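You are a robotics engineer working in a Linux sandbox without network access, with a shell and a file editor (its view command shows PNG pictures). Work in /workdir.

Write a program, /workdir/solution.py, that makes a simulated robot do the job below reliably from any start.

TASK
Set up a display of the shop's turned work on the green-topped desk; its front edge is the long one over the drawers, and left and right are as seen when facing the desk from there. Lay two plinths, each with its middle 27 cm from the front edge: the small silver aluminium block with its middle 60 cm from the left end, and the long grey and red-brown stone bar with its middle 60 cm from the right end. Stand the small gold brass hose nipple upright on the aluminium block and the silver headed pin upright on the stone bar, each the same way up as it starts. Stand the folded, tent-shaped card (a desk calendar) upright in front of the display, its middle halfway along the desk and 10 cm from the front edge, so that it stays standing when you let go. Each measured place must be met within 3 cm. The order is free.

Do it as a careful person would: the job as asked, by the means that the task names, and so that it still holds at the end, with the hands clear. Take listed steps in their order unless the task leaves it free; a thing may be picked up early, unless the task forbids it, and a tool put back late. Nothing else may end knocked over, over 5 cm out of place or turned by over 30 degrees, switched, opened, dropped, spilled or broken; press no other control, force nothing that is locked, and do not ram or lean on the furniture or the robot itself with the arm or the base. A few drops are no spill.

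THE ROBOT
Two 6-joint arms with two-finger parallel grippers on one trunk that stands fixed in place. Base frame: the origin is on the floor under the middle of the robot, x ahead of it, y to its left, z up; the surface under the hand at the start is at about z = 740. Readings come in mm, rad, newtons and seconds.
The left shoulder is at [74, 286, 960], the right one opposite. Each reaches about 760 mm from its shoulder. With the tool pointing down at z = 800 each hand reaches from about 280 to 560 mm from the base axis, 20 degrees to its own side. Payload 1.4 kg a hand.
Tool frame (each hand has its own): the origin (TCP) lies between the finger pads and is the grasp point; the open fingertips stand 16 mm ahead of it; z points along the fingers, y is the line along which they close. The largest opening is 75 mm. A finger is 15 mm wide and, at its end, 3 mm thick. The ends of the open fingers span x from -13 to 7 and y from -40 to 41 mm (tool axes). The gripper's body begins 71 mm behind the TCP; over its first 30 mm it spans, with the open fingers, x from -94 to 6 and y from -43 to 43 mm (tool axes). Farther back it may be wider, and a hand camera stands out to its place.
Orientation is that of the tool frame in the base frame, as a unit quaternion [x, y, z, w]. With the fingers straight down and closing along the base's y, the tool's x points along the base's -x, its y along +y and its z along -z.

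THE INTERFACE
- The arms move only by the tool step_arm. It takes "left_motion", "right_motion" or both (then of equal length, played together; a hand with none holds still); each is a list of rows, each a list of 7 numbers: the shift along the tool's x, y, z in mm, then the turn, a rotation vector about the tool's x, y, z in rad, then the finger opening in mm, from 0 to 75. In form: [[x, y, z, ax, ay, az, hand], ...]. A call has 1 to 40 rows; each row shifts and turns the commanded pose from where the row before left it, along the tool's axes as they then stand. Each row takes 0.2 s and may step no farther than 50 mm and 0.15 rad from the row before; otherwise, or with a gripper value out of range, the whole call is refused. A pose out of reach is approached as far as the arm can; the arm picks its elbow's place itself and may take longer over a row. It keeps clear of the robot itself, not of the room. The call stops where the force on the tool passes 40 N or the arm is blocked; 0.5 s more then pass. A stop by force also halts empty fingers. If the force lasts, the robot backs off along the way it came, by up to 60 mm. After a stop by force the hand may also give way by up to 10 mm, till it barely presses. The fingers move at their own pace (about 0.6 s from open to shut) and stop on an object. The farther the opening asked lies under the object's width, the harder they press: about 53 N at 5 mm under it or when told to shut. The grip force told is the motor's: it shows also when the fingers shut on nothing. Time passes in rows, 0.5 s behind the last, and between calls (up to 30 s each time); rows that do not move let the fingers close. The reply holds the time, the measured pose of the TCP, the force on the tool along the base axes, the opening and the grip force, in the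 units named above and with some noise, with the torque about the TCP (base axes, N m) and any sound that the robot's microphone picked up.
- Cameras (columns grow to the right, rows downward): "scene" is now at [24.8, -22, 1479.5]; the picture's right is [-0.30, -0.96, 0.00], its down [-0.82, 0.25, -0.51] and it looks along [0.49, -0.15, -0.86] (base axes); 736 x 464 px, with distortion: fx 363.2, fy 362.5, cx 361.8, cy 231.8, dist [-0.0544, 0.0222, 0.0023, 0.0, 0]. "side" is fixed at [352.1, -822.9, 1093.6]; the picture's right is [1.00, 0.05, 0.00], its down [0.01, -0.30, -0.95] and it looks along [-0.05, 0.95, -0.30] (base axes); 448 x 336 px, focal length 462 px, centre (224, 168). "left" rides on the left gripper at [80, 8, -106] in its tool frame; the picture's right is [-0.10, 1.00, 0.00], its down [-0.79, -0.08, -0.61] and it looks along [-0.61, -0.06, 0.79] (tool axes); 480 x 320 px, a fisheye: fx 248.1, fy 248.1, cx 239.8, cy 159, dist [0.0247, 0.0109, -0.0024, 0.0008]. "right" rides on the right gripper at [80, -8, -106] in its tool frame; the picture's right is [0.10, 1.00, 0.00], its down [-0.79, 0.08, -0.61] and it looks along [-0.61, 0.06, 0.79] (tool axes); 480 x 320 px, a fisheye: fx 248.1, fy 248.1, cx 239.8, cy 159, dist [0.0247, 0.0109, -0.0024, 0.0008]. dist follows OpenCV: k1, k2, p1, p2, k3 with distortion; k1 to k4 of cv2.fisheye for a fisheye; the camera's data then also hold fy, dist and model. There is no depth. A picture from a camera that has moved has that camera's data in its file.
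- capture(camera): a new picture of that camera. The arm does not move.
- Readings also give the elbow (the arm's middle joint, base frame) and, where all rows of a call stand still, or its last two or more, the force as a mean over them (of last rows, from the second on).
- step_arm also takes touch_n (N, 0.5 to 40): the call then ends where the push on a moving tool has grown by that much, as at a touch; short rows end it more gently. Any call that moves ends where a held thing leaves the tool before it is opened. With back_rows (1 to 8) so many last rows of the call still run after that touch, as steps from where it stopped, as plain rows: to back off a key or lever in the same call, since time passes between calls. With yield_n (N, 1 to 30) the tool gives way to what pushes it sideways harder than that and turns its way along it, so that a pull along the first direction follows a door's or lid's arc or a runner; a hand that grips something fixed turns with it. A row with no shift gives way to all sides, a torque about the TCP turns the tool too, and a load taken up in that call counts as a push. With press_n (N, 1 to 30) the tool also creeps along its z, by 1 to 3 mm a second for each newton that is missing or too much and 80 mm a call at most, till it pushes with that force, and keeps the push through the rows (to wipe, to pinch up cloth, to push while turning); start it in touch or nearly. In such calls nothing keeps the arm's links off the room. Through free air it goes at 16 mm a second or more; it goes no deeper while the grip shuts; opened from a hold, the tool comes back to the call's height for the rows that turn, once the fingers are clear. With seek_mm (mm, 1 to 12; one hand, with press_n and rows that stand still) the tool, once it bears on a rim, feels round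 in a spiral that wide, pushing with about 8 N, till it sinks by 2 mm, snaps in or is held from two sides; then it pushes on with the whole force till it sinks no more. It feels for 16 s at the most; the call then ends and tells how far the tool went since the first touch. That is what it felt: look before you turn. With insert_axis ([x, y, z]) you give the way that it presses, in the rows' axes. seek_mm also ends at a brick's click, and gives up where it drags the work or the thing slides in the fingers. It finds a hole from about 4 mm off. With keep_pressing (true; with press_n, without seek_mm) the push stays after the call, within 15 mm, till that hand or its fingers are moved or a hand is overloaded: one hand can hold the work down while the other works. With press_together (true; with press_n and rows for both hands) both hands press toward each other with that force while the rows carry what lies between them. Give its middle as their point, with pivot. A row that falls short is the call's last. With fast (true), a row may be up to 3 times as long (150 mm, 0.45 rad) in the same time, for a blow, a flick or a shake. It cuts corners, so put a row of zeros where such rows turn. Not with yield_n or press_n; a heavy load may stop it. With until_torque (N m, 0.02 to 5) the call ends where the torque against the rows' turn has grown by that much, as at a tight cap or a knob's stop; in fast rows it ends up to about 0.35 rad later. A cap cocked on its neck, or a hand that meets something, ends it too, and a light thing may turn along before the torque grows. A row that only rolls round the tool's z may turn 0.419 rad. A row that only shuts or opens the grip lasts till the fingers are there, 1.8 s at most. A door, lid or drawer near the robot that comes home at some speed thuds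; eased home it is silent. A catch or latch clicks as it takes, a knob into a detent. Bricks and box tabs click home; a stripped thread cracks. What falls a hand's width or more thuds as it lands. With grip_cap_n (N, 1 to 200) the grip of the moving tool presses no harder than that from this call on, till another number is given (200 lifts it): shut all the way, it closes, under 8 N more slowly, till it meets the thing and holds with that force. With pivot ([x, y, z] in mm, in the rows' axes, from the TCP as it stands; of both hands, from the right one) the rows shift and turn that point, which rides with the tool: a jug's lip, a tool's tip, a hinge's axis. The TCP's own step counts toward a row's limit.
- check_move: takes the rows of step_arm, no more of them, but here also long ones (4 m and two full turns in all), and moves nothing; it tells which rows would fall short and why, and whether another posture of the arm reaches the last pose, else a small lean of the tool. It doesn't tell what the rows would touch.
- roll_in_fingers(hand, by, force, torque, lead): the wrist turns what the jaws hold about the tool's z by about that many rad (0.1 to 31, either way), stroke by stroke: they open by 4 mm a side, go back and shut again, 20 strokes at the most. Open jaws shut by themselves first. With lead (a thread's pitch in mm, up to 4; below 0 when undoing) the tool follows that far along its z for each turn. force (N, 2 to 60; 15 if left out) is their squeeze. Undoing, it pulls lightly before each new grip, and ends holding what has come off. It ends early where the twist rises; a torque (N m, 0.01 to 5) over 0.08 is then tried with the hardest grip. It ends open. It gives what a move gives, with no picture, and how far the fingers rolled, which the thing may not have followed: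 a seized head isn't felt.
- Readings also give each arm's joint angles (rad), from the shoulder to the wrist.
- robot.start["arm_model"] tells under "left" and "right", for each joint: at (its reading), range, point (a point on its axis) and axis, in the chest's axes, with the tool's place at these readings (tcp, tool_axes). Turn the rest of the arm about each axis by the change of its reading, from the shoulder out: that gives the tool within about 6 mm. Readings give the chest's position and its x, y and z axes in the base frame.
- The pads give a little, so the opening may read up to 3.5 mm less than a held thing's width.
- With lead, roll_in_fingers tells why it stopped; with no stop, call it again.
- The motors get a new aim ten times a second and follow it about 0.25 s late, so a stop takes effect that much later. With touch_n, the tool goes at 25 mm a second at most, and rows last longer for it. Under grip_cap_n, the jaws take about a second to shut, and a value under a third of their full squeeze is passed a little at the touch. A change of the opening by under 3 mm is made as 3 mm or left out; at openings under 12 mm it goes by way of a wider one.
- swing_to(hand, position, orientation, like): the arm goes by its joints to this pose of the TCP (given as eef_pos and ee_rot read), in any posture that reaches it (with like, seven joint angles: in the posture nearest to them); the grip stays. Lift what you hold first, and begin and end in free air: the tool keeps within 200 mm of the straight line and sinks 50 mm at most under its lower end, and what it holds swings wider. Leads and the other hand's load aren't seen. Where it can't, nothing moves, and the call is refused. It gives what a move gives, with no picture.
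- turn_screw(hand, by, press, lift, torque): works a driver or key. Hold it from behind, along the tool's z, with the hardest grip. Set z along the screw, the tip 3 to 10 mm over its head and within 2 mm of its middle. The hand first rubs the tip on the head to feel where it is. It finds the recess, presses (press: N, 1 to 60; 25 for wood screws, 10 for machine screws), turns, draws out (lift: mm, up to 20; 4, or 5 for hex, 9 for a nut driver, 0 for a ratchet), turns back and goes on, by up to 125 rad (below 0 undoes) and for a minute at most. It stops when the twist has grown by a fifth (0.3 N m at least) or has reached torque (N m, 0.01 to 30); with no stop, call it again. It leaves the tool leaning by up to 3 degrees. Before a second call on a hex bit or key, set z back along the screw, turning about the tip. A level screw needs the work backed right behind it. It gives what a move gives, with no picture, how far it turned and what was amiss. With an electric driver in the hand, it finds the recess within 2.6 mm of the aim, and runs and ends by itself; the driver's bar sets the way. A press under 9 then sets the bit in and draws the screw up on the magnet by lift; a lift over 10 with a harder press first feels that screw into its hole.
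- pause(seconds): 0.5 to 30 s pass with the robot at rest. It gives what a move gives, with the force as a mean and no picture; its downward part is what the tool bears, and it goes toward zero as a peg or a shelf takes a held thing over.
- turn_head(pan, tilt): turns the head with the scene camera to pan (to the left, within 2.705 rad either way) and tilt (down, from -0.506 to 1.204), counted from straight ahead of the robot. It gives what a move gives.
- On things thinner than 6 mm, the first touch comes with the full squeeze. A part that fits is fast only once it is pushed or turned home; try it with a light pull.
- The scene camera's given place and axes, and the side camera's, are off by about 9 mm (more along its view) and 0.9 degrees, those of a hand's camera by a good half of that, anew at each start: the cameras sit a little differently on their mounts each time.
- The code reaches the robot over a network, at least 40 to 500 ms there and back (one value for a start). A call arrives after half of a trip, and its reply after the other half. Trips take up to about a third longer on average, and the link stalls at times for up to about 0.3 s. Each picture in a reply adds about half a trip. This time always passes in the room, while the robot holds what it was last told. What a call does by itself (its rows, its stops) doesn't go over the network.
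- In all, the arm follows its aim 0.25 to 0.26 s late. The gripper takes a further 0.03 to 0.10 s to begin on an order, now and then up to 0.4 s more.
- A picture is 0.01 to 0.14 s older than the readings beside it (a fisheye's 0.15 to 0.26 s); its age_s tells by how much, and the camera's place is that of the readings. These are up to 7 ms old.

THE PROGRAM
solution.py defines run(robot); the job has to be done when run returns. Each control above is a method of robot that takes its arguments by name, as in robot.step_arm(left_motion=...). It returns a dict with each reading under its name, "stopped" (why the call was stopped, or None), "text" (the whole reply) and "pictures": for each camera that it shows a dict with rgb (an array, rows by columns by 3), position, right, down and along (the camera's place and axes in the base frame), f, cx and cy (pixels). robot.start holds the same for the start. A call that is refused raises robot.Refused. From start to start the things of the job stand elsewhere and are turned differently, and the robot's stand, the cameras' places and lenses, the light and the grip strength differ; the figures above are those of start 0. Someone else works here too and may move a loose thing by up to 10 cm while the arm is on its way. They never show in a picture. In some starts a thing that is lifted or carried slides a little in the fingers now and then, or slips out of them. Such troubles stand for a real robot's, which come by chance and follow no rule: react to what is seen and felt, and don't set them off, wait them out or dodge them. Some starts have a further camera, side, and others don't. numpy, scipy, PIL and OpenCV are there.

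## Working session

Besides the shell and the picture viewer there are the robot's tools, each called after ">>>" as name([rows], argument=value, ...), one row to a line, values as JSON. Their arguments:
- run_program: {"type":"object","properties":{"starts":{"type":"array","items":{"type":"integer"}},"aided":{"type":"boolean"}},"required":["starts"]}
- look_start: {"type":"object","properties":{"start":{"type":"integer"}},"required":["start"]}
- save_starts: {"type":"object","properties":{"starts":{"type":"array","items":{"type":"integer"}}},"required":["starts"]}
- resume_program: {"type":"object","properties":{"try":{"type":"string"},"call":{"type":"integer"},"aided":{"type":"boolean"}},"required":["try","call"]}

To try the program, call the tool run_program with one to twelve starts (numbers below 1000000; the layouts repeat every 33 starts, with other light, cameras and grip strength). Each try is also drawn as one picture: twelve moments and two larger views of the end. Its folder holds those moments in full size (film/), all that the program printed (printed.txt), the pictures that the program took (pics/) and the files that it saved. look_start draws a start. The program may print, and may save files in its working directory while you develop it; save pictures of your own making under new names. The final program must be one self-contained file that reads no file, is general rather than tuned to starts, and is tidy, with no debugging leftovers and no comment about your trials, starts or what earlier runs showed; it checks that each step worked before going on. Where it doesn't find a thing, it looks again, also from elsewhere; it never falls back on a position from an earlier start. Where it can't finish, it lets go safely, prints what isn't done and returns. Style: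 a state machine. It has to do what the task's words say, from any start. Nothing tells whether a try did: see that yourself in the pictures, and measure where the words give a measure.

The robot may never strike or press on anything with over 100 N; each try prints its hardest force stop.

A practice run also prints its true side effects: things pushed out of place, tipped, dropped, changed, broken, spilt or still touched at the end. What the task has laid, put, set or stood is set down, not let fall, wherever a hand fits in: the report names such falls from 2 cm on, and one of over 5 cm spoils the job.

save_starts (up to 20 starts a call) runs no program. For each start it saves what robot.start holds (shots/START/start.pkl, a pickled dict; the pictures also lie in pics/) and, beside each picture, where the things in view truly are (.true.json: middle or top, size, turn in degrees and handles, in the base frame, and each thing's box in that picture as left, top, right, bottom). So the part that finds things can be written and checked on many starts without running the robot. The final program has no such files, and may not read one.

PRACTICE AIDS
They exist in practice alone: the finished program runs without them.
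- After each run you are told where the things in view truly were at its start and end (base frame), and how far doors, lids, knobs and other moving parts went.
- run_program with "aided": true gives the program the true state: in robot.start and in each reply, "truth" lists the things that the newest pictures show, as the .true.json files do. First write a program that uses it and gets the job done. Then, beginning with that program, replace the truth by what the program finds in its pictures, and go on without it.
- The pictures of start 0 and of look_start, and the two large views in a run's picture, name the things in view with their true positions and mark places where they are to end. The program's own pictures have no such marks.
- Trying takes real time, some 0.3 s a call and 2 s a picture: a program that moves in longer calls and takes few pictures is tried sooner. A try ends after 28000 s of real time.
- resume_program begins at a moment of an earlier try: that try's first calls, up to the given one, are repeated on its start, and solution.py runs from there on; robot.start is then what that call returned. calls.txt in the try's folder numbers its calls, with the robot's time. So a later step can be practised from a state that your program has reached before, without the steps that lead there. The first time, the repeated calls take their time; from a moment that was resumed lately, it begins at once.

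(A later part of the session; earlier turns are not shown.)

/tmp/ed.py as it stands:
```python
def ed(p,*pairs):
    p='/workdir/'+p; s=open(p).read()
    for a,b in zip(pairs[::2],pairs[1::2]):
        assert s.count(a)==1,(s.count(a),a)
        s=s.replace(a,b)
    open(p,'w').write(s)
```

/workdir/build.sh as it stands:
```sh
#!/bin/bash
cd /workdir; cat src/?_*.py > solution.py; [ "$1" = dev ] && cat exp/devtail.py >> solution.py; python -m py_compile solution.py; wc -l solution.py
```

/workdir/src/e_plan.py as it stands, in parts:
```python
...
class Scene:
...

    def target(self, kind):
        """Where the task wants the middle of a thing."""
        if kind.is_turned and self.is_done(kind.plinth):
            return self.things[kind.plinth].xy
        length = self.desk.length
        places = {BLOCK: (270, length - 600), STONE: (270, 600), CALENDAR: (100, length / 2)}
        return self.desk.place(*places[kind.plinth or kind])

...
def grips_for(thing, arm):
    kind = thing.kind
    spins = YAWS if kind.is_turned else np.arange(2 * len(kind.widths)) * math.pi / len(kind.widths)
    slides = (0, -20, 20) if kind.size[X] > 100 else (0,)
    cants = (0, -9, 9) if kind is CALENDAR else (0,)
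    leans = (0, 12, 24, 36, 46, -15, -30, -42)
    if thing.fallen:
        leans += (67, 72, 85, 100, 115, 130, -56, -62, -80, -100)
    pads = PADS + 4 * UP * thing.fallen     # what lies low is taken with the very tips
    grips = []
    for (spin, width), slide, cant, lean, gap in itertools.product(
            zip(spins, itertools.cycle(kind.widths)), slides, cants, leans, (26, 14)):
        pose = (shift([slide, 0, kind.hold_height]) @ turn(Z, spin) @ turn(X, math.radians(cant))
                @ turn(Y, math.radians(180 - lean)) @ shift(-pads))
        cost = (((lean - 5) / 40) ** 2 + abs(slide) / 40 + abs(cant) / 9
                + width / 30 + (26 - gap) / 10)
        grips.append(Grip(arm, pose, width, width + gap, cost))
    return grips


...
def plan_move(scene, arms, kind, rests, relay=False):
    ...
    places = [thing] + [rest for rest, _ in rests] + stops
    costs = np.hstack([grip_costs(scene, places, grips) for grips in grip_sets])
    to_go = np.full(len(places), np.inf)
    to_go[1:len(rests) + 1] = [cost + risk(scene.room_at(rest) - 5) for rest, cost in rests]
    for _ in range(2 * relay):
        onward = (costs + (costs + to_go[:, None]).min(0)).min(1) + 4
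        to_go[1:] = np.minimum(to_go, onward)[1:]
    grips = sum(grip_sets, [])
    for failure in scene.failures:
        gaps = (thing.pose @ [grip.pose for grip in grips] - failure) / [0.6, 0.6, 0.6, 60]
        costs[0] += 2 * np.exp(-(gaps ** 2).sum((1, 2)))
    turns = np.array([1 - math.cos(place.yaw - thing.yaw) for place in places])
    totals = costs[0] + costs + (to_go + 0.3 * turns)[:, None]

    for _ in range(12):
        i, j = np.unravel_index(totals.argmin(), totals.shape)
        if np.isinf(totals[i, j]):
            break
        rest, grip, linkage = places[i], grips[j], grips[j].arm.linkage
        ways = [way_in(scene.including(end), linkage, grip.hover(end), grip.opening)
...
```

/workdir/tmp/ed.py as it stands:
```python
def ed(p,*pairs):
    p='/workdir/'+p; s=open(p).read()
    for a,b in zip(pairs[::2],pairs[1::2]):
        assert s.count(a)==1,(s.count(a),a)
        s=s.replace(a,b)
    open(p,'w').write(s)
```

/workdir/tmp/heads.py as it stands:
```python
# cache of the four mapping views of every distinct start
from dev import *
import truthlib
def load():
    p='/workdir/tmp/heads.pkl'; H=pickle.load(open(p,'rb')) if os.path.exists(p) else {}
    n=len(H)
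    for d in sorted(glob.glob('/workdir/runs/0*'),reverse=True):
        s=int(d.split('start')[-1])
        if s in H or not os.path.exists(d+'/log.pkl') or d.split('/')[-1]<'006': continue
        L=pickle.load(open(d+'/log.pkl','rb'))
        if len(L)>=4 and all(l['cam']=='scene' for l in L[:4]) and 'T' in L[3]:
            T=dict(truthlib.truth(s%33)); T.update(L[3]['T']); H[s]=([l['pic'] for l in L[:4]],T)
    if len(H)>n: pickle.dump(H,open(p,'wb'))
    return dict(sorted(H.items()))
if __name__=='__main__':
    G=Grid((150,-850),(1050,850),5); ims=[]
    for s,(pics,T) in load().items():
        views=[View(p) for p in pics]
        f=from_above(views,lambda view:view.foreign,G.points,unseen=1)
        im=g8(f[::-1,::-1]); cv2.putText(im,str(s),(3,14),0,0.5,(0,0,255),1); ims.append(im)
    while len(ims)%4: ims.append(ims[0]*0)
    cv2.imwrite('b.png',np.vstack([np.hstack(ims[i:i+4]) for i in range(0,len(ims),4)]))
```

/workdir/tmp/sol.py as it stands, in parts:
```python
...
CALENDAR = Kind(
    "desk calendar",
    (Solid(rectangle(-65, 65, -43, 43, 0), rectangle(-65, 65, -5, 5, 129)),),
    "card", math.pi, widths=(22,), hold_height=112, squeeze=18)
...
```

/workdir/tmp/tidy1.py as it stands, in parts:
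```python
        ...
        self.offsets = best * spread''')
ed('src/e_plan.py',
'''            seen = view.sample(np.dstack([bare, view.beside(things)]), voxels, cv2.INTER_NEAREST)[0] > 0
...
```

View /workdir/tmp/a.png

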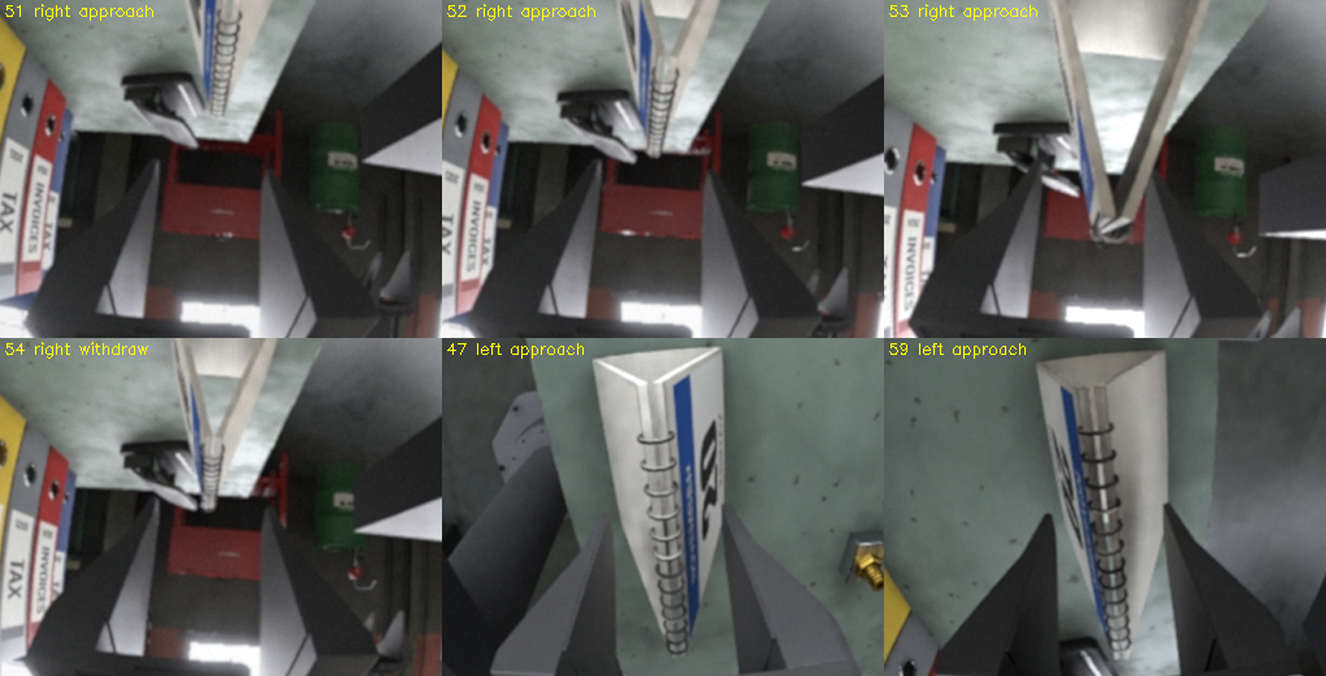

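```bash
cd /workdir && cat > tmp/e2.py <<'EOF'
import sys; sys.path.insert(0,'/workdir/tmp')
from ed import ed
ed('src/e_plan.py',
'''    for failure in scene.failures:
        gaps = (thing.pose @ [grip.pose for grip in grips] - failure) / [0.6, 0.6, 0.6, 60]
        costs[0] += 2 * np.exp(-(gaps ** 2).sum((1, 2)))
''',
'''    costs[0] += scene.failures_like(thing.pose @ [grip.pose for grip in grips]) ** 2 / 2
''',
'''    def target(self, kind):''',
'''    def failures_like(self, poses):
        """How often a grip with about each of these tool poses has ended in a setback."""
        gaps = (poses - np.reshape(self.failures, (-1, 1, 4, 4))) / [0.6, 0.6, 0.6, 60]
        return np.exp(-(gaps ** 2).sum((2, 3))).sum(0)

    def target(self, kind):''',
'''    cants = (0, -9, 9) if kind is CALENDAR else (0,)
''',
'''    cants, easy_lean = ((0, -9, 9), 25) if kind is CALENDAR else ((0,), 40)
''',
'''(((lean - 5) / 40) ** 2''', '''(((lean - 5) / easy_lean) ** 2''')
EOF
python tmp/e2.py; ./build.sh dev; cat tmp/sim2.py | head -40; grep -n "APPR\|drive\|SETBACK\|TRUE" runs/015_start68/log.txt | sed -n '30,75p'
```

```text
1761 solution.py
from sim import *
import heads
H=heads.load(); M=pickle.load(open('mounts.pkl','rb')); rng=np.random.default_rng(int(sys.argv[1]))
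for s,(pics,T) in list(H.items())[int(sys.argv[1])%2::2]:
    views=[View(p) for p in pics]; m=M[s] if s in M else SpeckleMap(views).mount
    for v in views: v.pose=v.told@m
    desk=Desk(views); th={k:true_thing(T,k) for k in KINDS}; cl=Clutter(views[2:],desk,th.values())
    print(s,play(desk,cl,th),flush=True)
    for n in range(4):
        t=dict(th); moved=[]
        for k in rng.permutation(5)[:2]:
            k=KINDS[k]
            while True:
                a,r=rng.uniform(0,6.28),rng.uniform(30,100); f=replace(t[k],x=t[k].x+r*math.cos(a),y=t[k].y+r*math.sin(a))
                if Scene(desk,cl,t,[]).without(k).room_at(f)>2 and desk.margin(f.corners).min()>0: break
            t[k]=f; moved.append((k.name.split()[-1],f.xy.round()))
        res=play(desk,cl,t); print('   ',moved,res,flush=True)
        if not res[0] or 'S' in res[1]: pickle.dump((s,{k.name:(x.x,x.y,x.yaw) for k,x in t.items()}),open(f'/tmp/case_{s}_{n}.pkl','wb'))
46:      TRUE aluminium block [572.0, 101.0, 765.0] yaw 90.0 tilt 1 [754.0, 775.0]
47:        drive [568.1 102.3 774. ] lag [-3.5  0.2 -0.3] F [-6.5, 2.8, -0.9] op 47.2
48:        drive miss [-3.   2.4 -2.2]
51:      TRUE aluminium block [574.0, 102.0, 763.0] yaw 90.0 tilt 0 [753.0, 773.0]
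52:        drive [569.6 102.3 771.5] lag [-1.1 -0.   3.2] F [-0.4, 0.2, 1.3] op 47.2
53:        drive miss [-1.6  2.4 -2.3]
54:      TRUE aluminium block [575.0, 101.0, 764.0] yaw 90.0 tilt 0 [753.0, 774.0]
55:        drive [568.9  99.5 772.2] lag [-3.2  2.2  0.1] F [-2.1, 0.6, -0.6] op 47.2
56:        drive miss [-2.2 -0.4 -1.6]
57:      TRUE aluminium block [577.0, 100.0, 750.0] yaw 90.0 tilt 0 [740.0, 760.0]
58:        drive [570.4  98.5 757.8] lag [ 3.2 -0.9 14.9] F [-6.5, 3.2, 3.8] op 47.2
59:        drive miss [ 1.4 -1.   9.5]
60:        drive [569.5  99.5 758.4] lag [-1.6  0.8  0.2] F [-7.5, 4.1, -0.1] op 47.2
61:        drive [570.   99.6 758.5] lag [-1.   0.9  0.4] F [-5.7, 2.4, 0.3] op 74.4
63:        drive [554.7 100.5 823.7] lag [-2.   2.4 -9.6] F [4.5, -1.3, -1.9] op 74.4
64:        drive miss [-0.9  0.9 -3.4]
66:        drive [ 66.2 519.1 984.6] lag [1.7 3.2 2.1] F [0.7, 5.0, 1.4] op 74.4
67:        drive miss [1.4 0.9 4. ]
72:APPROACH t=77 real=138
73:        drive [ 468.5 -111.5  938.1] lag [-2.5  0.2  1.6] F [-8.5, -1.7, -2.2] op 66.0
74:        drive miss [-1.   3.1 -1.9]
76:        drive [ 470.5 -112.9  834.7] lag [2.8 1.6 7.7] F [1.6, -1.6, 2.8] op 66.0
77:        drive miss [1.  1.8 2.3]
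81:      TRUE oil stone [416.0, -165.0, 754.0] yaw 85.0 tilt 0 [740.0, 768.0]
82:        drive [ 471.3 -105.6  784.7] lag [ 4.1 -0.1 27.8] F [-4.2, -4.1, 12.7] op 66.0
83:        drive miss [ 1.2 -0.1 21.6]
86:  SETBACK the stone bar is not where it was
89:        drive [ 469.  -115.7  852.5] lag [-4.4  1.9 -7.6] F [-1.0, 0.7, -2.0] op 66.0
90:        drive miss [-2.9  0.5 -2.5]
92:        drive [  59.3 -512.5  984. ] lag [-0.9  1.6  3.5] F [0.0, -1.8, 1.6] op 66.0
93:        drive miss [-3.2  4.5  4.4]
98:APPROACH t=108 real=192
99:        drive [ 411.3 -187.5  935.9] lag [-3.7 -0.6 -0.3] F [-5.6, -0.1, -1.9] op 66.0
100:        drive miss [-1.   2.3 -4.1]
102:        drive [ 411.6 -190.1  826.8] lag [1.9 0.8 5.2] F [0.9, 0.7, 1.8] op 66.0
103:        drive miss [-0.6 -0.3 -0.8]
107:        drive [ 411.1 -169.7  757.3] lag [ 0.1 -0.8  2.1] F [-2.6, -1.5, 3.6] op 66.0
108:        drive miss [-3.8 -0.8 -3.8]
112:        drive [ 418.9 -165.8  762. ] lag [ 0.6 -0.9 -0.8] F [-6.1, -0.4, 1.9] op 66.0
113:        drive miss [2.4 1.7 1.1]
114:        drive [ 417.  -168.2  761.7] lag [2.8 1.  1.8] F [-0.8, 0.6, 1.3] op 66.0
115:        drive miss [ 0.5 -0.8  0.7]
117:        drive [ 416.9 -167.9  761.7] lag [-0.1  0.5  0.7] F [-1.9, -0.5, 0.5] op 66.0
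118:      TRUE oil stone [414.0, -165.0, 754.0] yaw 86.0 tilt 0 [740.0, 768.0]
119:        drive [ 417.2 -167.8  761.7] lag [0.3 0.5 0.7] F [1.0, 0.1, -0.8] op 39.6
120:        drive [ 417.2 -167.8  761.7] lag [0.3 0.5 0.7] F [-0.9, -0.4, -1.1] op 39.6
```

```bash
cd /workdir/tmp && (timeout 200 python sim2.py 0 > o0.txt 2>&1 &  timeout 200 python sim2.py 1 > o1.txt 2>&1; wait); cut -c1-170 o0.txt o1.txt | sed 's/array//g' | tail -n 50
```

```text
0 (True, 'bar2 blo3 nip1 pin2 cal1')
    [('nipple', ([627.,  -3.])), ('calendar', ([424.,  53.]))] (True, 'bar2 blo2 nip2 pin2 cal1')
    [('pin', ([ 490., -346.])), ('nipple', ([536., -54.]))] (True, 'bar2 blo3 nip2 pin2 cal1')
    [('pin', ([ 442., -306.])), ('block', ([420., -56.]))] (True, 'bar2 blo2 nip1 pin2 cal1')
    [('bar', ([ 327., -319.])), ('calendar', ([435.,  30.]))] (True, 'bar2 blo3 nip2 pin2 cal1')
2 (True, 'blo2 bar2 nip2 pin2 cal1')
    [('nipple', ([576.,  79.])), ('bar', ([ 505., -135.]))] (True, 'bar2 pin2 S nip~1 blo2 nip1 cal1')
    [('calendar', ([432., 165.])), ('nipple', ([613., 106.]))] (True, 'bar2 pin2 blo7 nip2 cal1')
    [('calendar', ([426., 289.])), ('pin', ([ 628., -448.]))] (True, 'blo2 bar2 nip2 cal1 pin4')
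    [('pin', ([ 674., -366.])), ('calendar', ([367., 312.]))] (False, 'blo2 bar2 nip2 cal1 S')
4 (True, 'blo2 nip1 bar2 pin2 cal1')
    [('calendar', ([418., 228.])), ('block', ([403.,   8.]))] (True, 'blo2 nip1 bar2 pin2 cal1')
    [('pin', ([ 398., -238.])), ('block', ([379.,  12.]))] (True, 'bar2 blo2 nip1 pin2 cal1')
1 (True, 'bar1 blo2 nip2 pin1 cal1')
    [('calendar', ([387., 324.])), ('block', ([272.,  61.]))] (True, 'bar1 blo2 nip2 pin1 cal1')
    [('bar', ([430., -68.])), ('pin', ([ 451., -404.]))] (True, 'blo2 bar1 nip2 pin2 cal1')
    [('calendar', ([435., 329.])), ('pin', ([ 492., -458.]))] (True, 'bar1 blo2 nip2 cal2 pin6')
    [('block', ([415.,   7.])), ('nipple', ([649.,   4.]))] (True, 'blo2 bar1 nip2 pin1 cal1')
3 (True, 'bar2 blo2 nip1 pin1 cal1')
    [('calendar', ([378.,  47.])), ('block', ([388., -85.]))] (True, 'bar2 blo3 nip1 pin1 cal1')
    [('pin', ([ 503., -371.])), ('bar', ([ 342., -407.]))] (True, 'bar2 blo2 nip1 pin1 cal1')
    [('pin', ([ 540., -380.])), ('block', ([332., -81.]))] (True, 'bar2 blo2 nip1 pin1 cal1')
    [('pin', ([ 461., -451.])), ('nipple', ([ 432., -165.]))] (True, 'blo2 bar2 nip1 pin1 cal1')
5 (True, 'blo2 bar2 nip1 pin1 cal1')
    [('bar', ([335., -43.])), ('pin', ([ 408., -368.]))] (True, 'blo2 bar2 nip1 pin2 cal1')
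    [('block', ([303., 181.])), ('bar', ([ 421., -130.]))] (True, 'blo2 nip1 bar2 pin1 cal1')
    [('block', ([371., 103.])), ('calendar', ([466., 357.]))] (True, 'blo2 bar2 nip1 pin1 cal1')
```

>>> run_program(starts=[80,82,83,84,85,86,87,88,89,91,92,94], aided=true)

```text
start 80: the program ran to its end; ended at 322 s after 191 calls; force stops 0; side effects: none; picture: runs/016_start80/film.png
truly, at the start (base frame, mm): aluminium block middle [345.0, -72.0, 750.0], turned 68.0 degrees; order desk top top [630.0, 50.0, 740.0], turned -90.0 degrees; oil stone middle [362.0, -176.0, 754.0], turned 90.0 degrees; hose nipple middle [487.0, -230.0, 755.0], turned -57.0 degrees; headed pin middle [587.0, -238.0, 760.0], turned 57.0 degrees; desk calendar middle [485.0, 278.0, 805.0], turned 90.0 degrees; order desk second drawer middle [481.0, -175.0, 623.0], slid to 0.0 (shut 0.0, open 335.0); mug middle [460.0, -577.0, 787.0], turned -50.0 degrees
truly, at the end (base frame, mm): aluminium block middle [573.0, 148.0, 750.0], turned 90.0 degrees; order desk top top [630.0, 50.0, 740.0], turned -90.0 degrees; oil stone middle [575.0, -47.0, 754.0], turned 91.0 degrees; hose nipple middle [574.0, 149.0, 775.0], turned -31.0 degrees; headed pin middle [577.0, -46.0, 788.0], turned 57.0 degrees; desk calendar middle [403.0, 50.0, 805.0], turned 90.0 degrees; hole punch lever middle [450.0, 548.0, 798.0], turned to -0.0 degrees (shut 0.0, open 16.0); mug middle [460.0, -577.0, 787.0], turned -50.0 degrees
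truly, parts that move: order desk second drawer slides from 0 (shut) to 335 (open) mm: 0 at the start, 0 to 0 on the way, 0 at the end; hole punch lever turns from 0 (shut) to 16 (open) degrees: -0 at the start, -0 to -0 on the way, -0 at the end; order desk first drawer slides from 0 (shut) to 335 (open) mm: 0 at the start, 0 to 0 on the way, 0 at the end; desk phone zero key slides from 0 (shut) to 2 (open) mm: -0 at the start, -0 to -0 on the way, -0 at the end; desk phone nine key slides from 0 (shut) to 2 (open) mm: -0 at the start, -0 to -0 on the way, -0 at the end
The display is set up.

start 82: the program ran to its end; ended at 365 s after 182 calls; force stops 0; side effects: none; picture: runs/016_start82/film.png
truly, at the start (base frame, mm): aluminium block middle [409.0, 41.0, 750.0], turned 135.0 degrees; order desk top top [580.0, -50.0, 740.0], turned -90.0 degrees; oil stone middle [380.0, -144.0, 754.0], turned 90.0 degrees; hose nipple middle [427.0, -34.0, 755.0], turned -62.0 degrees; headed pin middle [678.0, -362.0, 760.0], turned -53.0 degrees; desk calendar middle [457.0, 229.0, 805.0], turned 90.0 degrees; order desk second drawer middle [431.0, -275.0, 623.0], slid to 0.0 (shut 0.0, open 335.0); order desk first drawer middle [431.0, 175.0, 623.0], slid to 0.0 (shut 0.0, open 335.0); hole punch lever middle [400.0, 448.0, 798.0], turned to -0.0 degrees (shut 0.0, open 16.0); mug middle [493.0, -550.0, 787.0], turned -50.0 degrees; pencil middle [753.0, -194.0, 829.0], turned -29.0 degrees; hole punch middle [410.0, 450.0, 759.0], turned -78.0 degrees; ring binder middle [730.0, 214.0, 899.0], turned -90.0 degrees; pen middle [756.0, -225.0, 815.0], turned 29.0 degrees
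truly, at the end (base frame, mm): aluminium block middle [528.0, 51.0, 750.0], turned 91.0 degrees; order desk top top [580.0, -50.0, 740.0], turned -90.0 degrees; oil stone middle [523.0, -150.0, 754.0], turned 90.0 degrees; hose nipple middle [524.0, 49.0, 775.0], turned -77.0 degrees; headed pin middle [528.0, -146.0, 788.0], turned 5.0 degrees; desk calendar middle [354.0, -48.0, 805.0], turned 90.0 degrees; hole punch lever middle [400.0, 448.0, 798.0], turned to -0.0 degrees (shut 0.0, open 16.0); hole punch middle [410.0, 450.0, 759.0], turned -78.0 degrees
truly, parts that move: order desk second drawer slides from 0 (shut) to 335 (open) mm: 0 at the start, 0 to 0 on the way, 0 at the end; order desk first drawer slides from 0 (shut) to 335 (open) mm: 0 at the start, 0 to 0 on the way, 0 at the end; hole punch lever turns from 0 (shut) to 16 (open) degrees: -0 at the start, -0 to -0 on the way, -0 at the end; desk phone zero key slides from 0 (shut) to 2 (open) mm: -0 at the start, -0 to -0 on the way, -0 at the end
The display is set up.

start 83: the program ran to its end; ended at 380 s after 233 calls; force stops 0; side effects: none; picture: runs/016_start83/film.png
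truly, at the start (base frame, mm): aluminium block middle [449.0, 124.0, 750.0], turned 91.0 degrees; order desk top top [630.0, 0.0, 740.0], turned -90.0 degrees; oil stone middle [470.0, -55.0, 754.0], turned 90.0 degrees; hose nipple middle [508.0, 110.0, 755.0], turned -23.0 degrees; headed pin middle [572.0, -316.0, 760.0], turned -113.0 degrees; desk calendar middle [499.0, 356.0, 805.0], turned 90.0 degrees; order desk first drawer middle [481.0, 225.0, 623.0], slid to 0.0 (shut 0.0, open 335.0); hole punch lever middle [450.0, 498.0, 798.0], turned to -0.0 degrees (shut 0.0, open 16.0); hole punch middle [460.0, 500.0, 759.0], turned -78.0 degrees; ring binder middle [780.0, 264.0, 899.0], turned -90.0 degrees; order desk second drawer middle [481.0, -225.0, 623.0], slid to 0.0 (shut 0.0, open 335.0)
truly, at the end (base frame, mm): aluminium block middle [571.0, 103.0, 750.0], turned 91.0 degrees; order desk top top [630.0, 0.0, 740.0], turned -90.0 degrees; oil stone middle [574.0, -96.0, 754.0], turned 90.0 degrees; hose nipple middle [568.0, 104.0, 775.0], turned -20.0 degrees; headed pin middle [570.0, -95.0, 788.0], turned -94.0 degrees; desk calendar middle [403.0, 0.0, 805.0], turned 90.0 degrees; hole punch lever middle [450.0, 498.0, 798.0], turned to -0.0 degrees (shut 0.0, open 16.0)
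truly, parts that move: order desk first drawer slides from 0 (shut) to 335 (open) mm: 0 at the start, 0 to 0 on the way, 0 at the end; hole punch lever turns from 0 (shut) to 16 (open) degrees: -0 at the start, -0 to -0 on the way, -0 at the end; order desk second drawer slides from 0 (shut) to 335 (open) mm: 0 at the start, 0 to 0 on the way, 0 at the end; desk phone zero key slides from 0 (shut) to 2 (open) mm: -0 at the start, -0 to -0 on the way, -0 at the end; desk phone nine key slides from 0 (shut) to 2 (open) mm: -0 at the start, -0 to -0 on the way, -0 at the end
GRASP: the fingers are 24 mm apart on the headed pin
CARRY: the left arm stopped: stopped in row 1 (left hand): the held thing left the tool; the commanded pose is now the measured one
The display is set up.

start 84: the program ran to its end; ended at 384 s after 181 calls; force stops 0; side effects: none; picture: runs/016_start84/film.png
truly, at the start (base frame, mm): aluminium block middle [377.0, 34.0, 750.0], turned -99.0 degrees; order desk top top [580.0, 0.0, 740.0], turned -90.0 degrees; oil stone middle [385.0, -77.0, 754.0], turned 90.0 degrees; hose nipple middle [422.0, 94.0, 755.0], turned 0.0 degrees; headed pin middle [586.0, -210.0, 760.0], turned -78.0 degrees; desk calendar middle [346.0, 309.0, 805.0], turned 90.0 degrees; order desk second drawer middle [431.0, -225.0, 623.0], slid to 0.0 (shut 0.0, open 335.0); order desk first drawer middle [431.0, 225.0, 623.0], slid to 0.0 (shut 0.0, open 335.0); mug middle [443.0, -500.0, 787.0], turned -50.0 degrees; pencil middle [753.0, -144.0, 829.0], turned -29.0 degrees; pen middle [756.0, -175.0, 815.0], turned 29.0 degrees; hole punch lever middle [400.0, 498.0, 798.0], turned to -0.0 degrees (shut 0.0, open 16.0); pen middle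 [779.0, -188.0, 815.0], turned 91.0 degrees; marker pen middle [783.0, -143.0, 811.0], turned 17.0 degrees; ring binder middle [730.0, 264.0, 899.0], turned -90.0 degrees
truly, at the end (base frame, mm): aluminium block middle [522.0, 99.0, 750.0], turned -89.0 degrees; order desk top top [580.0, 0.0, 740.0], turned -90.0 degrees; oil stone middle [521.0, -100.0, 754.0], turned 90.0 degrees; hose nipple middle [519.0, 101.0, 775.0], turned -8.0 degrees; headed pin middle [516.0, -101.0, 788.0], turned -93.0 degrees; desk calendar middle [355.0, 2.0, 805.0], turned -89.0 degrees; hole punch lever middle [400.0, 498.0, 798.0], turned to -0.0 degrees (shut 0.0, open 16.0); hole punch middle [410.0, 500.0, 759.0], turned -78.0 degrees; mug middle [443.0, -500.0, 787.0], turned -50.0 degrees
truly, parts that move: order desk second drawer slides from 0 (shut) to 335 (open) mm: 0 at the start, 0 to 0 on the way, 0 at the end; order desk first drawer slides from 0 (shut) to 335 (open) mm: 0 at the start, 0 to 0 on the way, 0 at the end; hole punch lever turns from 0 (shut) to 16 (open) degrees: -0 at the start, -0 to -0 on the way, -0 at the end; desk phone zero key slides from 0 (shut) to 2 (open) mm: -0 at the start, -0 to -0 on the way, -0 at the end
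APPROACH: the stone bar is not where it was
The display is set up.

start 85: the program ran to its end; ended at 314 s after 188 calls; force stops 0; side effects: none; picture: runs/016_start85/film.png
truly, at the start (base frame, mm): aluminium block middle [354.0, 64.0, 750.0], turned 92.0 degrees; order desk top top [580.0, -50.0, 740.0], turned -90.0 degrees; oil stone middle [362.0, -184.0, 754.0], turned 90.0 degrees; hose nipple middle [525.0, 120.0, 755.0], turned 34.0 degrees; headed pin middle [426.0, -258.0, 760.0], turned 67.0 degrees; desk calendar middle [382.0, 204.0, 805.0], turned 90.0 degrees; mug middle [410.0, -483.0, 787.0], turned -50.0 degrees; order desk second drawer middle [431.0, -275.0, 623.0], slid to 0.0 (shut 0.0, open 335.0); order desk first drawer middle [431.0, 175.0, 623.0], slid to 0.0 (shut 0.0, open 335.0); hole punch lever middle [400.0, 448.0, 798.0], turned to -0.0 degrees (shut 0.0, open 16.0); hole punch middle [410.0, 450.0, 759.0], turned -78.0 degrees; pencil middle [753.0, -194.0, 829.0], turned -29.0 degrees; pen middle [756.0, -225.0, 815.0], turned 29.0 degrees; ring binder middle [730.0, 214.0, 899.0], turned -90.0 degrees
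truly, at the end (base frame, mm): aluminium block middle [526.0, 50.0, 750.0], turned 59.0 degrees; order desk top top [580.0, -50.0, 740.0], turned -90.0 degrees; oil stone middle [519.0, -149.0, 754.0], turned 90.0 degrees; hose nipple middle [519.0, 53.0, 775.0], turned -14.0 degrees; headed pin middle [516.0, -149.0, 788.0], turned 66.0 degrees; desk calendar middle [355.0, -52.0, 805.0], turned 90.0 degrees; mug middle [410.0, -483.0, 787.0], turned -50.0 degrees; hole punch lever middle [400.0, 448.0, 798.0], turned to -0.0 degrees (shut 0.0, open 16.0); hole punch middle [410.0, 450.0, 759.0], turned -78.0 degrees
truly, parts that move: order desk second drawer slides from 0 (shut) to 335 (open) mm: 0 at the start, 0 to 0 on the way, 0 at the end; order desk first drawer slides from 0 (shut) to 335 (open) mm: 0 at the start, 0 to 0 on the way, 0 at the end; hole punch lever turns from 0 (shut) to 16 (open) degrees: -0 at the start, -0 to -0 on the way, -0 at the end; desk phone zero key slides from 0 (shut) to 2 (open) mm: -0 at the start, -0 to -0 on the way, -0 at the end
APPROACH: the headed pin is not where it was
The display is set up.

start 86: the program ran to its end; ended at 362 s after 205 calls; force stops 0; side effects: none; picture: runs/016_start86/film.png
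truly, at the start (base frame, mm): aluminium block middle [349.0, -52.0, 750.0], turned -157.0 degrees; order desk top top [580.0, 0.0, 740.0], turned -90.0 degrees; oil stone middle [325.0, -201.0, 754.0], turned 90.0 degrees; hose nipple middle [396.0, 22.0, 755.0], turned -35.0 degrees; headed pin middle [431.0, -239.0, 760.0], turned -166.0 degrees; desk calendar middle [296.0, 248.0, 805.0], turned 90.0 degrees; order desk second drawer middle [431.0, -225.0, 623.0], slid to 0.0 (shut 0.0, open 335.0); order desk first drawer middle [431.0, 225.0, 623.0], slid to 0.0 (shut 0.0, open 335.0); mug middle [410.0, -567.0, 787.0], turned -50.0 degrees; ring binder middle [730.0, 264.0, 899.0], turned -90.0 degrees; hole punch lever middle [400.0, 498.0, 798.0], turned to -0.0 degrees (shut 0.0, open 16.0)
truly, at the end (base frame, mm): aluminium block middle [522.0, 101.0, 750.0], turned -104.0 degrees; order desk top top [580.0, 0.0, 740.0], turned -90.0 degrees; oil stone middle [520.0, -101.0, 754.0], turned 90.0 degrees; hose nipple middle [521.0, 104.0, 775.0], turned -60.0 degrees; headed pin middle [517.0, -101.0, 788.0], turned -164.0 degrees; desk calendar middle [354.0, -3.0, 805.0], turned 90.0 degrees; hole punch lever middle [400.0, 498.0, 798.0], turned to -0.0 degrees (shut 0.0, open 16.0); mug middle [410.0, -567.0, 787.0], turned -50.0 degrees; hole punch middle [410.0, 500.0, 759.0], turned -78.0 degrees
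truly, parts that move: order desk second drawer slides from 0 (shut) to 335 (open) mm: 0 at the start, 0 to 0 on the way, 0 at the end; order desk first drawer slides from 0 (shut) to 335 (open) mm: 0 at the start, 0 to 0 on the way, 0 at the end; hole punch lever turns from 0 (shut) to 16 (open) degrees: -0 at the start, -0 to -0 on the way, -0 at the end; desk phone zero key slides from 0 (shut) to 2 (open) mm: -0 at the start, -0 to -0 on the way, -0 at the end
CARRY: the left arm stopped: stopped in row 8 (left hand): the held thing left the tool; the commanded pose is now the measured one
The display is set up.

start 87: the program ran to its end; ended at 299 s after 177 calls; force stops 0; side effects: none; picture: runs/016_start87/film.png
truly, at the start (base frame, mm): aluminium block middle [301.0, 134.0, 750.0], turned 137.0 degrees; order desk top top [530.0, 50.0, 740.0], turned -90.0 degrees; oil stone middle [326.0, -107.0, 754.0], turned 90.0 degrees; hose nipple middle [390.0, 89.0, 755.0], turned -33.0 degrees; headed pin middle [440.0, -276.0, 760.0], turned 89.0 degrees; desk calendar middle [425.0, 304.0, 805.0], turned 90.0 degrees; order desk second drawer middle [381.0, -175.0, 623.0], slid to 0.0 (shut 0.0, open 335.0); pencil middle [703.0, -94.0, 829.0], turned -29.0 degrees; order desk first drawer middle [381.0, 275.0, 623.0], slid to 0.0 (shut 0.0, open 335.0); pen middle [706.0, -125.0, 815.0], turned 29.0 degrees; ring binder middle [680.0, 314.0, 899.0], turned -90.0 degrees; pen middle [729.0, -138.0, 815.0], turned 91.0 degrees; marker pen middle [733.0, -93.0, 811.0], turned 17.0 degrees; pen pot middle [731.0, -110.0, 789.0], turned -90.0 degrees; mug middle [360.0, -527.0, 787.0], turned -50.0 degrees; pen middle [755.0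, -96.0, 815.0], turned -152.0 degrees
truly, at the end (base frame, mm): aluminium block middle [473.0, 148.0, 750.0], turned 90.0 degrees; order desk top top [530.0, 50.0, 740.0], turned -90.0 degrees; oil stone middle [472.0, -49.0, 754.0], turned 90.0 degrees; hose nipple middle [476.0, 147.0, 775.0], turned -40.0 degrees; headed pin middle [474.0, -49.0, 788.0], turned 89.0 degrees; desk calendar middle [302.0, 51.0, 805.0], turned 90.0 degrees; mug middle [360.0, -527.0, 787.0], turned -50.0 degrees; hole punch lever middle [350.0, 548.0, 798.0], turned to -0.0 degrees (shut 0.0, open 16.0); hole punch middle [360.0, 550.0, 759.0], turned -78.0 degrees
truly, parts that move: order desk second drawer slides from 0 (shut) to 335 (open) mm: 0 at the start, 0 to 0 on the way, 0 at the end; order desk first drawer slides from 0 (shut) to 335 (open) mm: 0 at the start, 0 to 0 on the way, 0 at the end; hole punch lever turns from 0 (shut) to 16 (open) degrees: -0 at the start, -0 to -0 on the way, -0 at the end; desk phone zero key slides from 0 (shut) to 2 (open) mm: -0 at the start, -0 to -0 on the way, -0 at the end; desk phone nine key slides from 0 (shut) to 2 (open) mm: -0 at the start, -0 to -0 on the way, -0 at the end
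The display is set up.

start 88: the program ran to its end; ended at 340 s after 190 calls; force stops 0; side effects: none; picture: runs/016_start88/film.png
truly, at the start (base frame, mm): aluminium block middle [318.0, -83.0, 750.0], turned 138.0 degrees; order desk top top [580.0, 0.0, 740.0], turned -90.0 degrees; oil stone middle [310.0, -318.0, 754.0], turned 90.0 degrees; hose nipple middle [395.0, -132.0, 755.0], turned 88.0 degrees; headed pin middle [556.0, -416.0, 760.0], turned 142.0 degrees; desk calendar middle [459.0, 246.0, 805.0], turned 90.0 degrees; order desk second drawer middle [431.0, -225.0, 623.0], slid to 0.0 (shut 0.0, open 335.0); order desk first drawer middle [431.0, 225.0, 623.0], slid to 0.0 (shut 0.0, open 335.0); mug middle [410.0, -614.0, 787.0], turned -50.0 degrees
truly, at the end (base frame, mm): aluminium block middle [525.0, 98.0, 750.0], turned 89.0 degrees; order desk top top [580.0, 0.0, 740.0], turned -90.0 degrees; oil stone middle [525.0, -99.0, 754.0], turned 90.0 degrees; hose nipple middle [526.0, 98.0, 775.0], turned 96.0 degrees; headed pin middle [521.0, -98.0, 788.0], turned 172.0 degrees; desk calendar middle [354.0, 2.0, 805.0], turned 90.0 degrees; hole punch lever middle [400.0, 498.0, 798.0], turned to -0.0 degrees (shut 0.0, open 16.0); mug middle [410.0, -614.0, 787.0], turned -50.0 degrees; hole punch middle [410.0, 500.0, 759.0], turned -78.0 degrees
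truly, parts that move: order desk second drawer slides from 0 (shut) to 335 (open) mm: 0 at the start, 0 to 0 on the way, 0 at the end; order desk first drawer slides from 0 (shut) to 335 (open) mm: 0 at the start, 0 to 0 on the way, 0 at the end; hole punch lever turns from 0 (shut) to 16 (open) degrees: -0 at the start, -0 to -0 on the way, -0 at the end; desk phone zero key slides from 0 (shut) to 2 (open) mm: -0 at the start, -0 to -0 on the way, -0 at the end; desk phone nine key slides from 0 (shut) to 2 (open) mm: -0 at the start, -0 to -0 on the way, -0 at the end
APPROACH: the stone bar is not where it was
The display is set up.

start 89: the program ran to its end; ended at 303 s after 180 calls; force stops 0; side effects: none; picture: runs/016_start89/film.png
truly, at the start (base frame, mm): aluminium block middle [249.0, 128.0, 750.0], turned -68.0 degrees; order desk top top [530.0, 0.0, 740.0], turned -90.0 degrees; oil stone middle [230.0, -76.0, 754.0], turned 90.0 degrees; hose nipple middle [359.0, -40.0, 755.0], turned 177.0 degrees; headed pin middle [250.0, -187.0, 760.0], turned -5.0 degrees; desk calendar middle [279.0, 350.0, 805.0], turned 90.0 degrees; mug middle [307.0, -500.0, 787.0], turned -50.0 degrees; order desk first drawer middle [381.0, 225.0, 623.0], slid to 0.0 (shut 0.0, open 335.0); order desk second drawer middle [381.0, -225.0, 623.0], slid to 0.0 (shut 0.0, open 335.0); handset middle [677.0, -416.0, 806.0], turned -103.0 degrees; hole punch lever middle [350.0, 498.0, 798.0], turned to -0.0 degrees (shut 0.0, open 16.0); ring binder middle [680.0, 264.0, 899.0], turned -90.0 degrees; desk phone zero key middle [621.0, -506.0, 778.0], slid to -0.0 (shut 0.0, open 2.0); pen middle [706.0, -175.0, 815.0], turned 29.0 degrees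; pencil middle [703.0, -144.0, 829.0], turned -29.0 degrees; hole punch middle [360.0, 500.0, 759.0], turned -78.0 degrees
truly, at the end (base frame, mm): aluminium block middle [473.0, 99.0, 750.0], turned -90.0 degrees; order desk top top [530.0, 0.0, 740.0], turned -90.0 degrees; oil stone middle [473.0, -102.0, 754.0], turned 90.0 degrees; hose nipple middle [471.0, 101.0, 775.0], turned -179.0 degrees; headed pin middle [468.0, -104.0, 788.0], turned -3.0 degrees; desk calendar middle [306.0, -1.0, 805.0], turned 90.0 degrees; mug middle [307.0, -500.0, 787.0], turned -50.0 degrees; hole punch lever middle [350.0, 498.0, 798.0], turned to -0.0 degrees (shut 0.0, open 16.0); hole punch middle [360.0, 500.0, 759.0], turned -78.0 degrees
truly, parts that move: order desk first drawer slides from 0 (shut) to 335 (open) mm: 0 at the start, 0 to 0 on the way, 0 at the end; order desk second drawer slides from 0 (shut) to 335 (open) mm: 0 at the start, 0 to 0 on the way, 0 at the end; hole punch lever turns from 0 (shut) to 16 (open) degrees: -0 at the start, -0 to -0 on the way, -0 at the end; desk phone zero key slides from 0 (shut) to 2 (open) mm: -0 at the start, -0 to -0 on the way, -0 at the end; desk phone nine key slides from 0 (shut) to 2 (open) mm: -0 at the start, -0 to -0 on the way, -0 at the end
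APPROACH: the headed pin is not where it was
The display is set up.

start 91: the program ran to its end; ended at 331 s after 171 calls; force stops 0; side effects: none; picture: runs/016_start91/film.png
truly, at the start (base frame, mm): aluminium block middle [341.0, -2.0, 750.0], turned 89.0 degrees; order desk top top [580.0, 0.0, 740.0], turned -90.0 degrees; oil stone middle [344.0, -121.0, 754.0], turned 90.0 degrees; hose nipple middle [284.0, -82.0, 755.0], turned 71.0 degrees; headed pin middle [439.0, -353.0, 760.0], turned 57.0 degrees; desk calendar middle [442.0, 165.0, 805.0], turned 90.0 degrees; mug middle [410.0, -559.0, 787.0], turned -50.0 degrees; order desk second drawer middle [431.0, -225.0, 623.0], slid to 0.0 (shut 0.0, open 335.0); handset middle [727.0, -416.0, 806.0], turned -103.0 degrees; order desk first drawer middle [431.0, 225.0, 623.0], slid to 0.0 (shut 0.0, open 335.0); pen middle [756.0, -175.0, 815.0], turned 29.0 degrees; desk phone zero key middle [671.0, -506.0, 778.0], slid to -0.0 (shut 0.0, open 2.0); pencil middle [753.0, -144.0, 829.0], turned -29.0 degrees; pen middle [779.0, -188.0, 815.0], turned 91.0 degrees; desk phone nine key middle [686.0, -529.0, 784.0], slid to -0.0 (shut 0.0, open 2.0); marker pen middle [783.0, -143.0, 811.0], turned 17.0 degrees
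truly, at the end (base frame, mm): aluminium block middle [532.0, 98.0, 750.0], turned 120.0 degrees; order desk top top [580.0, 0.0, 740.0], turned -90.0 degrees; oil stone middle [521.0, -100.0, 754.0], turned 90.0 degrees; hose nipple middle [528.0, 99.0, 775.0], turned 60.0 degrees; headed pin middle [518.0, -101.0, 788.0], turned 42.0 degrees; desk calendar middle [354.0, -2.0, 805.0], turned 90.0 degrees; hole punch lever middle [400.0, 498.0, 798.0], turned to -0.0 degrees (shut 0.0, open 16.0); mug middle [410.0, -559.0, 787.0], turned -50.0 degrees; hole punch middle [410.0, 500.0, 759.0], turned -78.0 degrees
truly, parts that move: order desk second drawer slides from 0 (shut) to 335 (open) mm: 0 at the start, 0 to 0 on the way, 0 at the end; order desk first drawer slides from 0 (shut) to 335 (open) mm: 0 at the start, 0 to 0 on the way, 0 at the end; desk phone zero key slides from 0 (shut) to 2 (open) mm: -0 at the start, -0 to -0 on the way, -0 at the end; desk phone nine key slides from 0 (shut) to 2 (open) mm: -0 at the start, -0 to -0 on the way, -0 at the end; hole punch lever turns from 0 (shut) to 16 (open) degrees: -0 at the start, -0 to -0 on the way, -0 at the end
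The display is set up.

start 92: the program ran to its end; ended at 320 s after 181 calls; force stops 0; side effects: none; picture: runs/016_start92/film.png
truly, at the start (base frame, mm): aluminium block middle [345.0, 134.0, 750.0], turned -57.0 degrees; order desk top top [580.0, 50.0, 740.0], turned -90.0 degrees; oil stone middle [346.0, 12.0, 754.0], turned 90.0 degrees; hose nipple middle [404.0, 153.0, 755.0], turned -9.0 degrees; headed pin middle [443.0, -205.0, 760.0], turned -47.0 degrees; desk calendar middle [367.0, 355.0, 805.0], turned 90.0 degrees; mug middle [410.0, -385.0, 787.0], turned -50.0 degrees; order desk second drawer middle [431.0, -175.0, 623.0], slid to 0.0 (shut 0.0, open 335.0); order desk first drawer middle [431.0, 275.0, 623.0], slid to 0.0 (shut 0.0, open 335.0); hole punch lever middle [400.0, 548.0, 798.0], turned to -0.0 degrees (shut 0.0, open 16.0)
truly, at the end (base frame, mm): aluminium block middle [524.0, 148.0, 750.0], turned -90.0 degrees; order desk top top [580.0, 50.0, 740.0], turned -90.0 degrees; oil stone middle [521.0, -53.0, 754.0], turned 90.0 degrees; hose nipple middle [523.0, 150.0, 775.0], turned -25.0 degrees; headed pin middle [517.0, -58.0, 788.0], turned -47.0 degrees; desk calendar middle [355.0, 49.0, 805.0], turned 91.0 degrees; hole punch lever middle [400.0, 548.0, 798.0], turned to -0.0 degrees (shut 0.0, open 16.0); hole punch middle [410.0, 550.0, 759.0], turned -78.0 degrees; mug middle [410.0, -385.0, 787.0], turned -50.0 degrees
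truly, parts that move: order desk second drawer slides from 0 (shut) to 335 (open) mm: 0 at the start, 0 to 0 on the way, 0 at the end; order desk first drawer slides from 0 (shut) to 335 (open) mm: 0 at the start, 0 to 0 on the way, 0 at the end; hole punch lever turns from 0 (shut) to 16 (open) degrees: -0 at the start, -0 to -0 on the way, -0 at the end; desk phone zero key slides from 0 (shut) to 2 (open) mm: -0 at the start, -0 to -0 on the way, -0 at the end; desk phone nine key slides from 0 (shut) to 2 (open) mm: -0 at the start, -0 to -0 on the way, -0 at the end
The display is set up.

start 94: the program ran to its end; ended at 326 s after 185 calls; force stops 0; side effects: none; picture: runs/016_start94/film.png
truly, at the start (base frame, mm): aluminium block middle [397.0, 170.0, 750.0], turned 56.0 degrees; order desk top top [580.0, 50.0, 740.0], turned -90.0 degrees; oil stone middle [419.0, -13.0, 754.0], turned 90.0 degrees; hose nipple middle [487.0, 63.0, 755.0], turned 134.0 degrees; headed pin middle [565.0, -144.0, 760.0], turned 71.0 degrees; desk calendar middle [528.0, 257.0, 805.0], turned 90.0 degrees; order desk first drawer middle [431.0, 275.0, 623.0], slid to 0.0 (shut 0.0, open 335.0); order desk second drawer middle [431.0, -175.0, 623.0], slid to 0.0 (shut 0.0, open 335.0); hole punch lever middle [400.0, 548.0, 798.0], turned to -0.0 degrees (shut 0.0, open 16.0)
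truly, at the end (base frame, mm): aluminium block middle [524.0, 145.0, 750.0], turned 75.0 degrees; order desk top top [580.0, 50.0, 740.0], turned -90.0 degrees; oil stone middle [525.0, -49.0, 754.0], turned 90.0 degrees; hose nipple middle [520.0, 149.0, 775.0], turned 141.0 degrees; headed pin middle [523.0, -50.0, 788.0], turned 87.0 degrees; desk calendar middle [355.0, 50.0, 805.0], turned 91.0 degrees; hole punch lever middle [400.0, 548.0, 798.0], turned to -0.0 degrees (shut 0.0, open 16.0); hole punch middle [410.0, 550.0, 759.0], turned -78.0 degrees
truly, parts that move: order desk first drawer slides from 0 (shut) to 335 (open) mm: 0 at the start, 0 to 0 on the way, 0 at the end; order desk second drawer slides from 0 (shut) to 335 (open) mm: 0 at the start, 0 to 0 on the way, 0 at the end; hole punch lever turns from 0 (shut) to 16 (open) degrees: -0 at the start, -0 to -0 on the way, -0 at the end
APPROACH: the hose nipple is not where it was
The display is set up.
```

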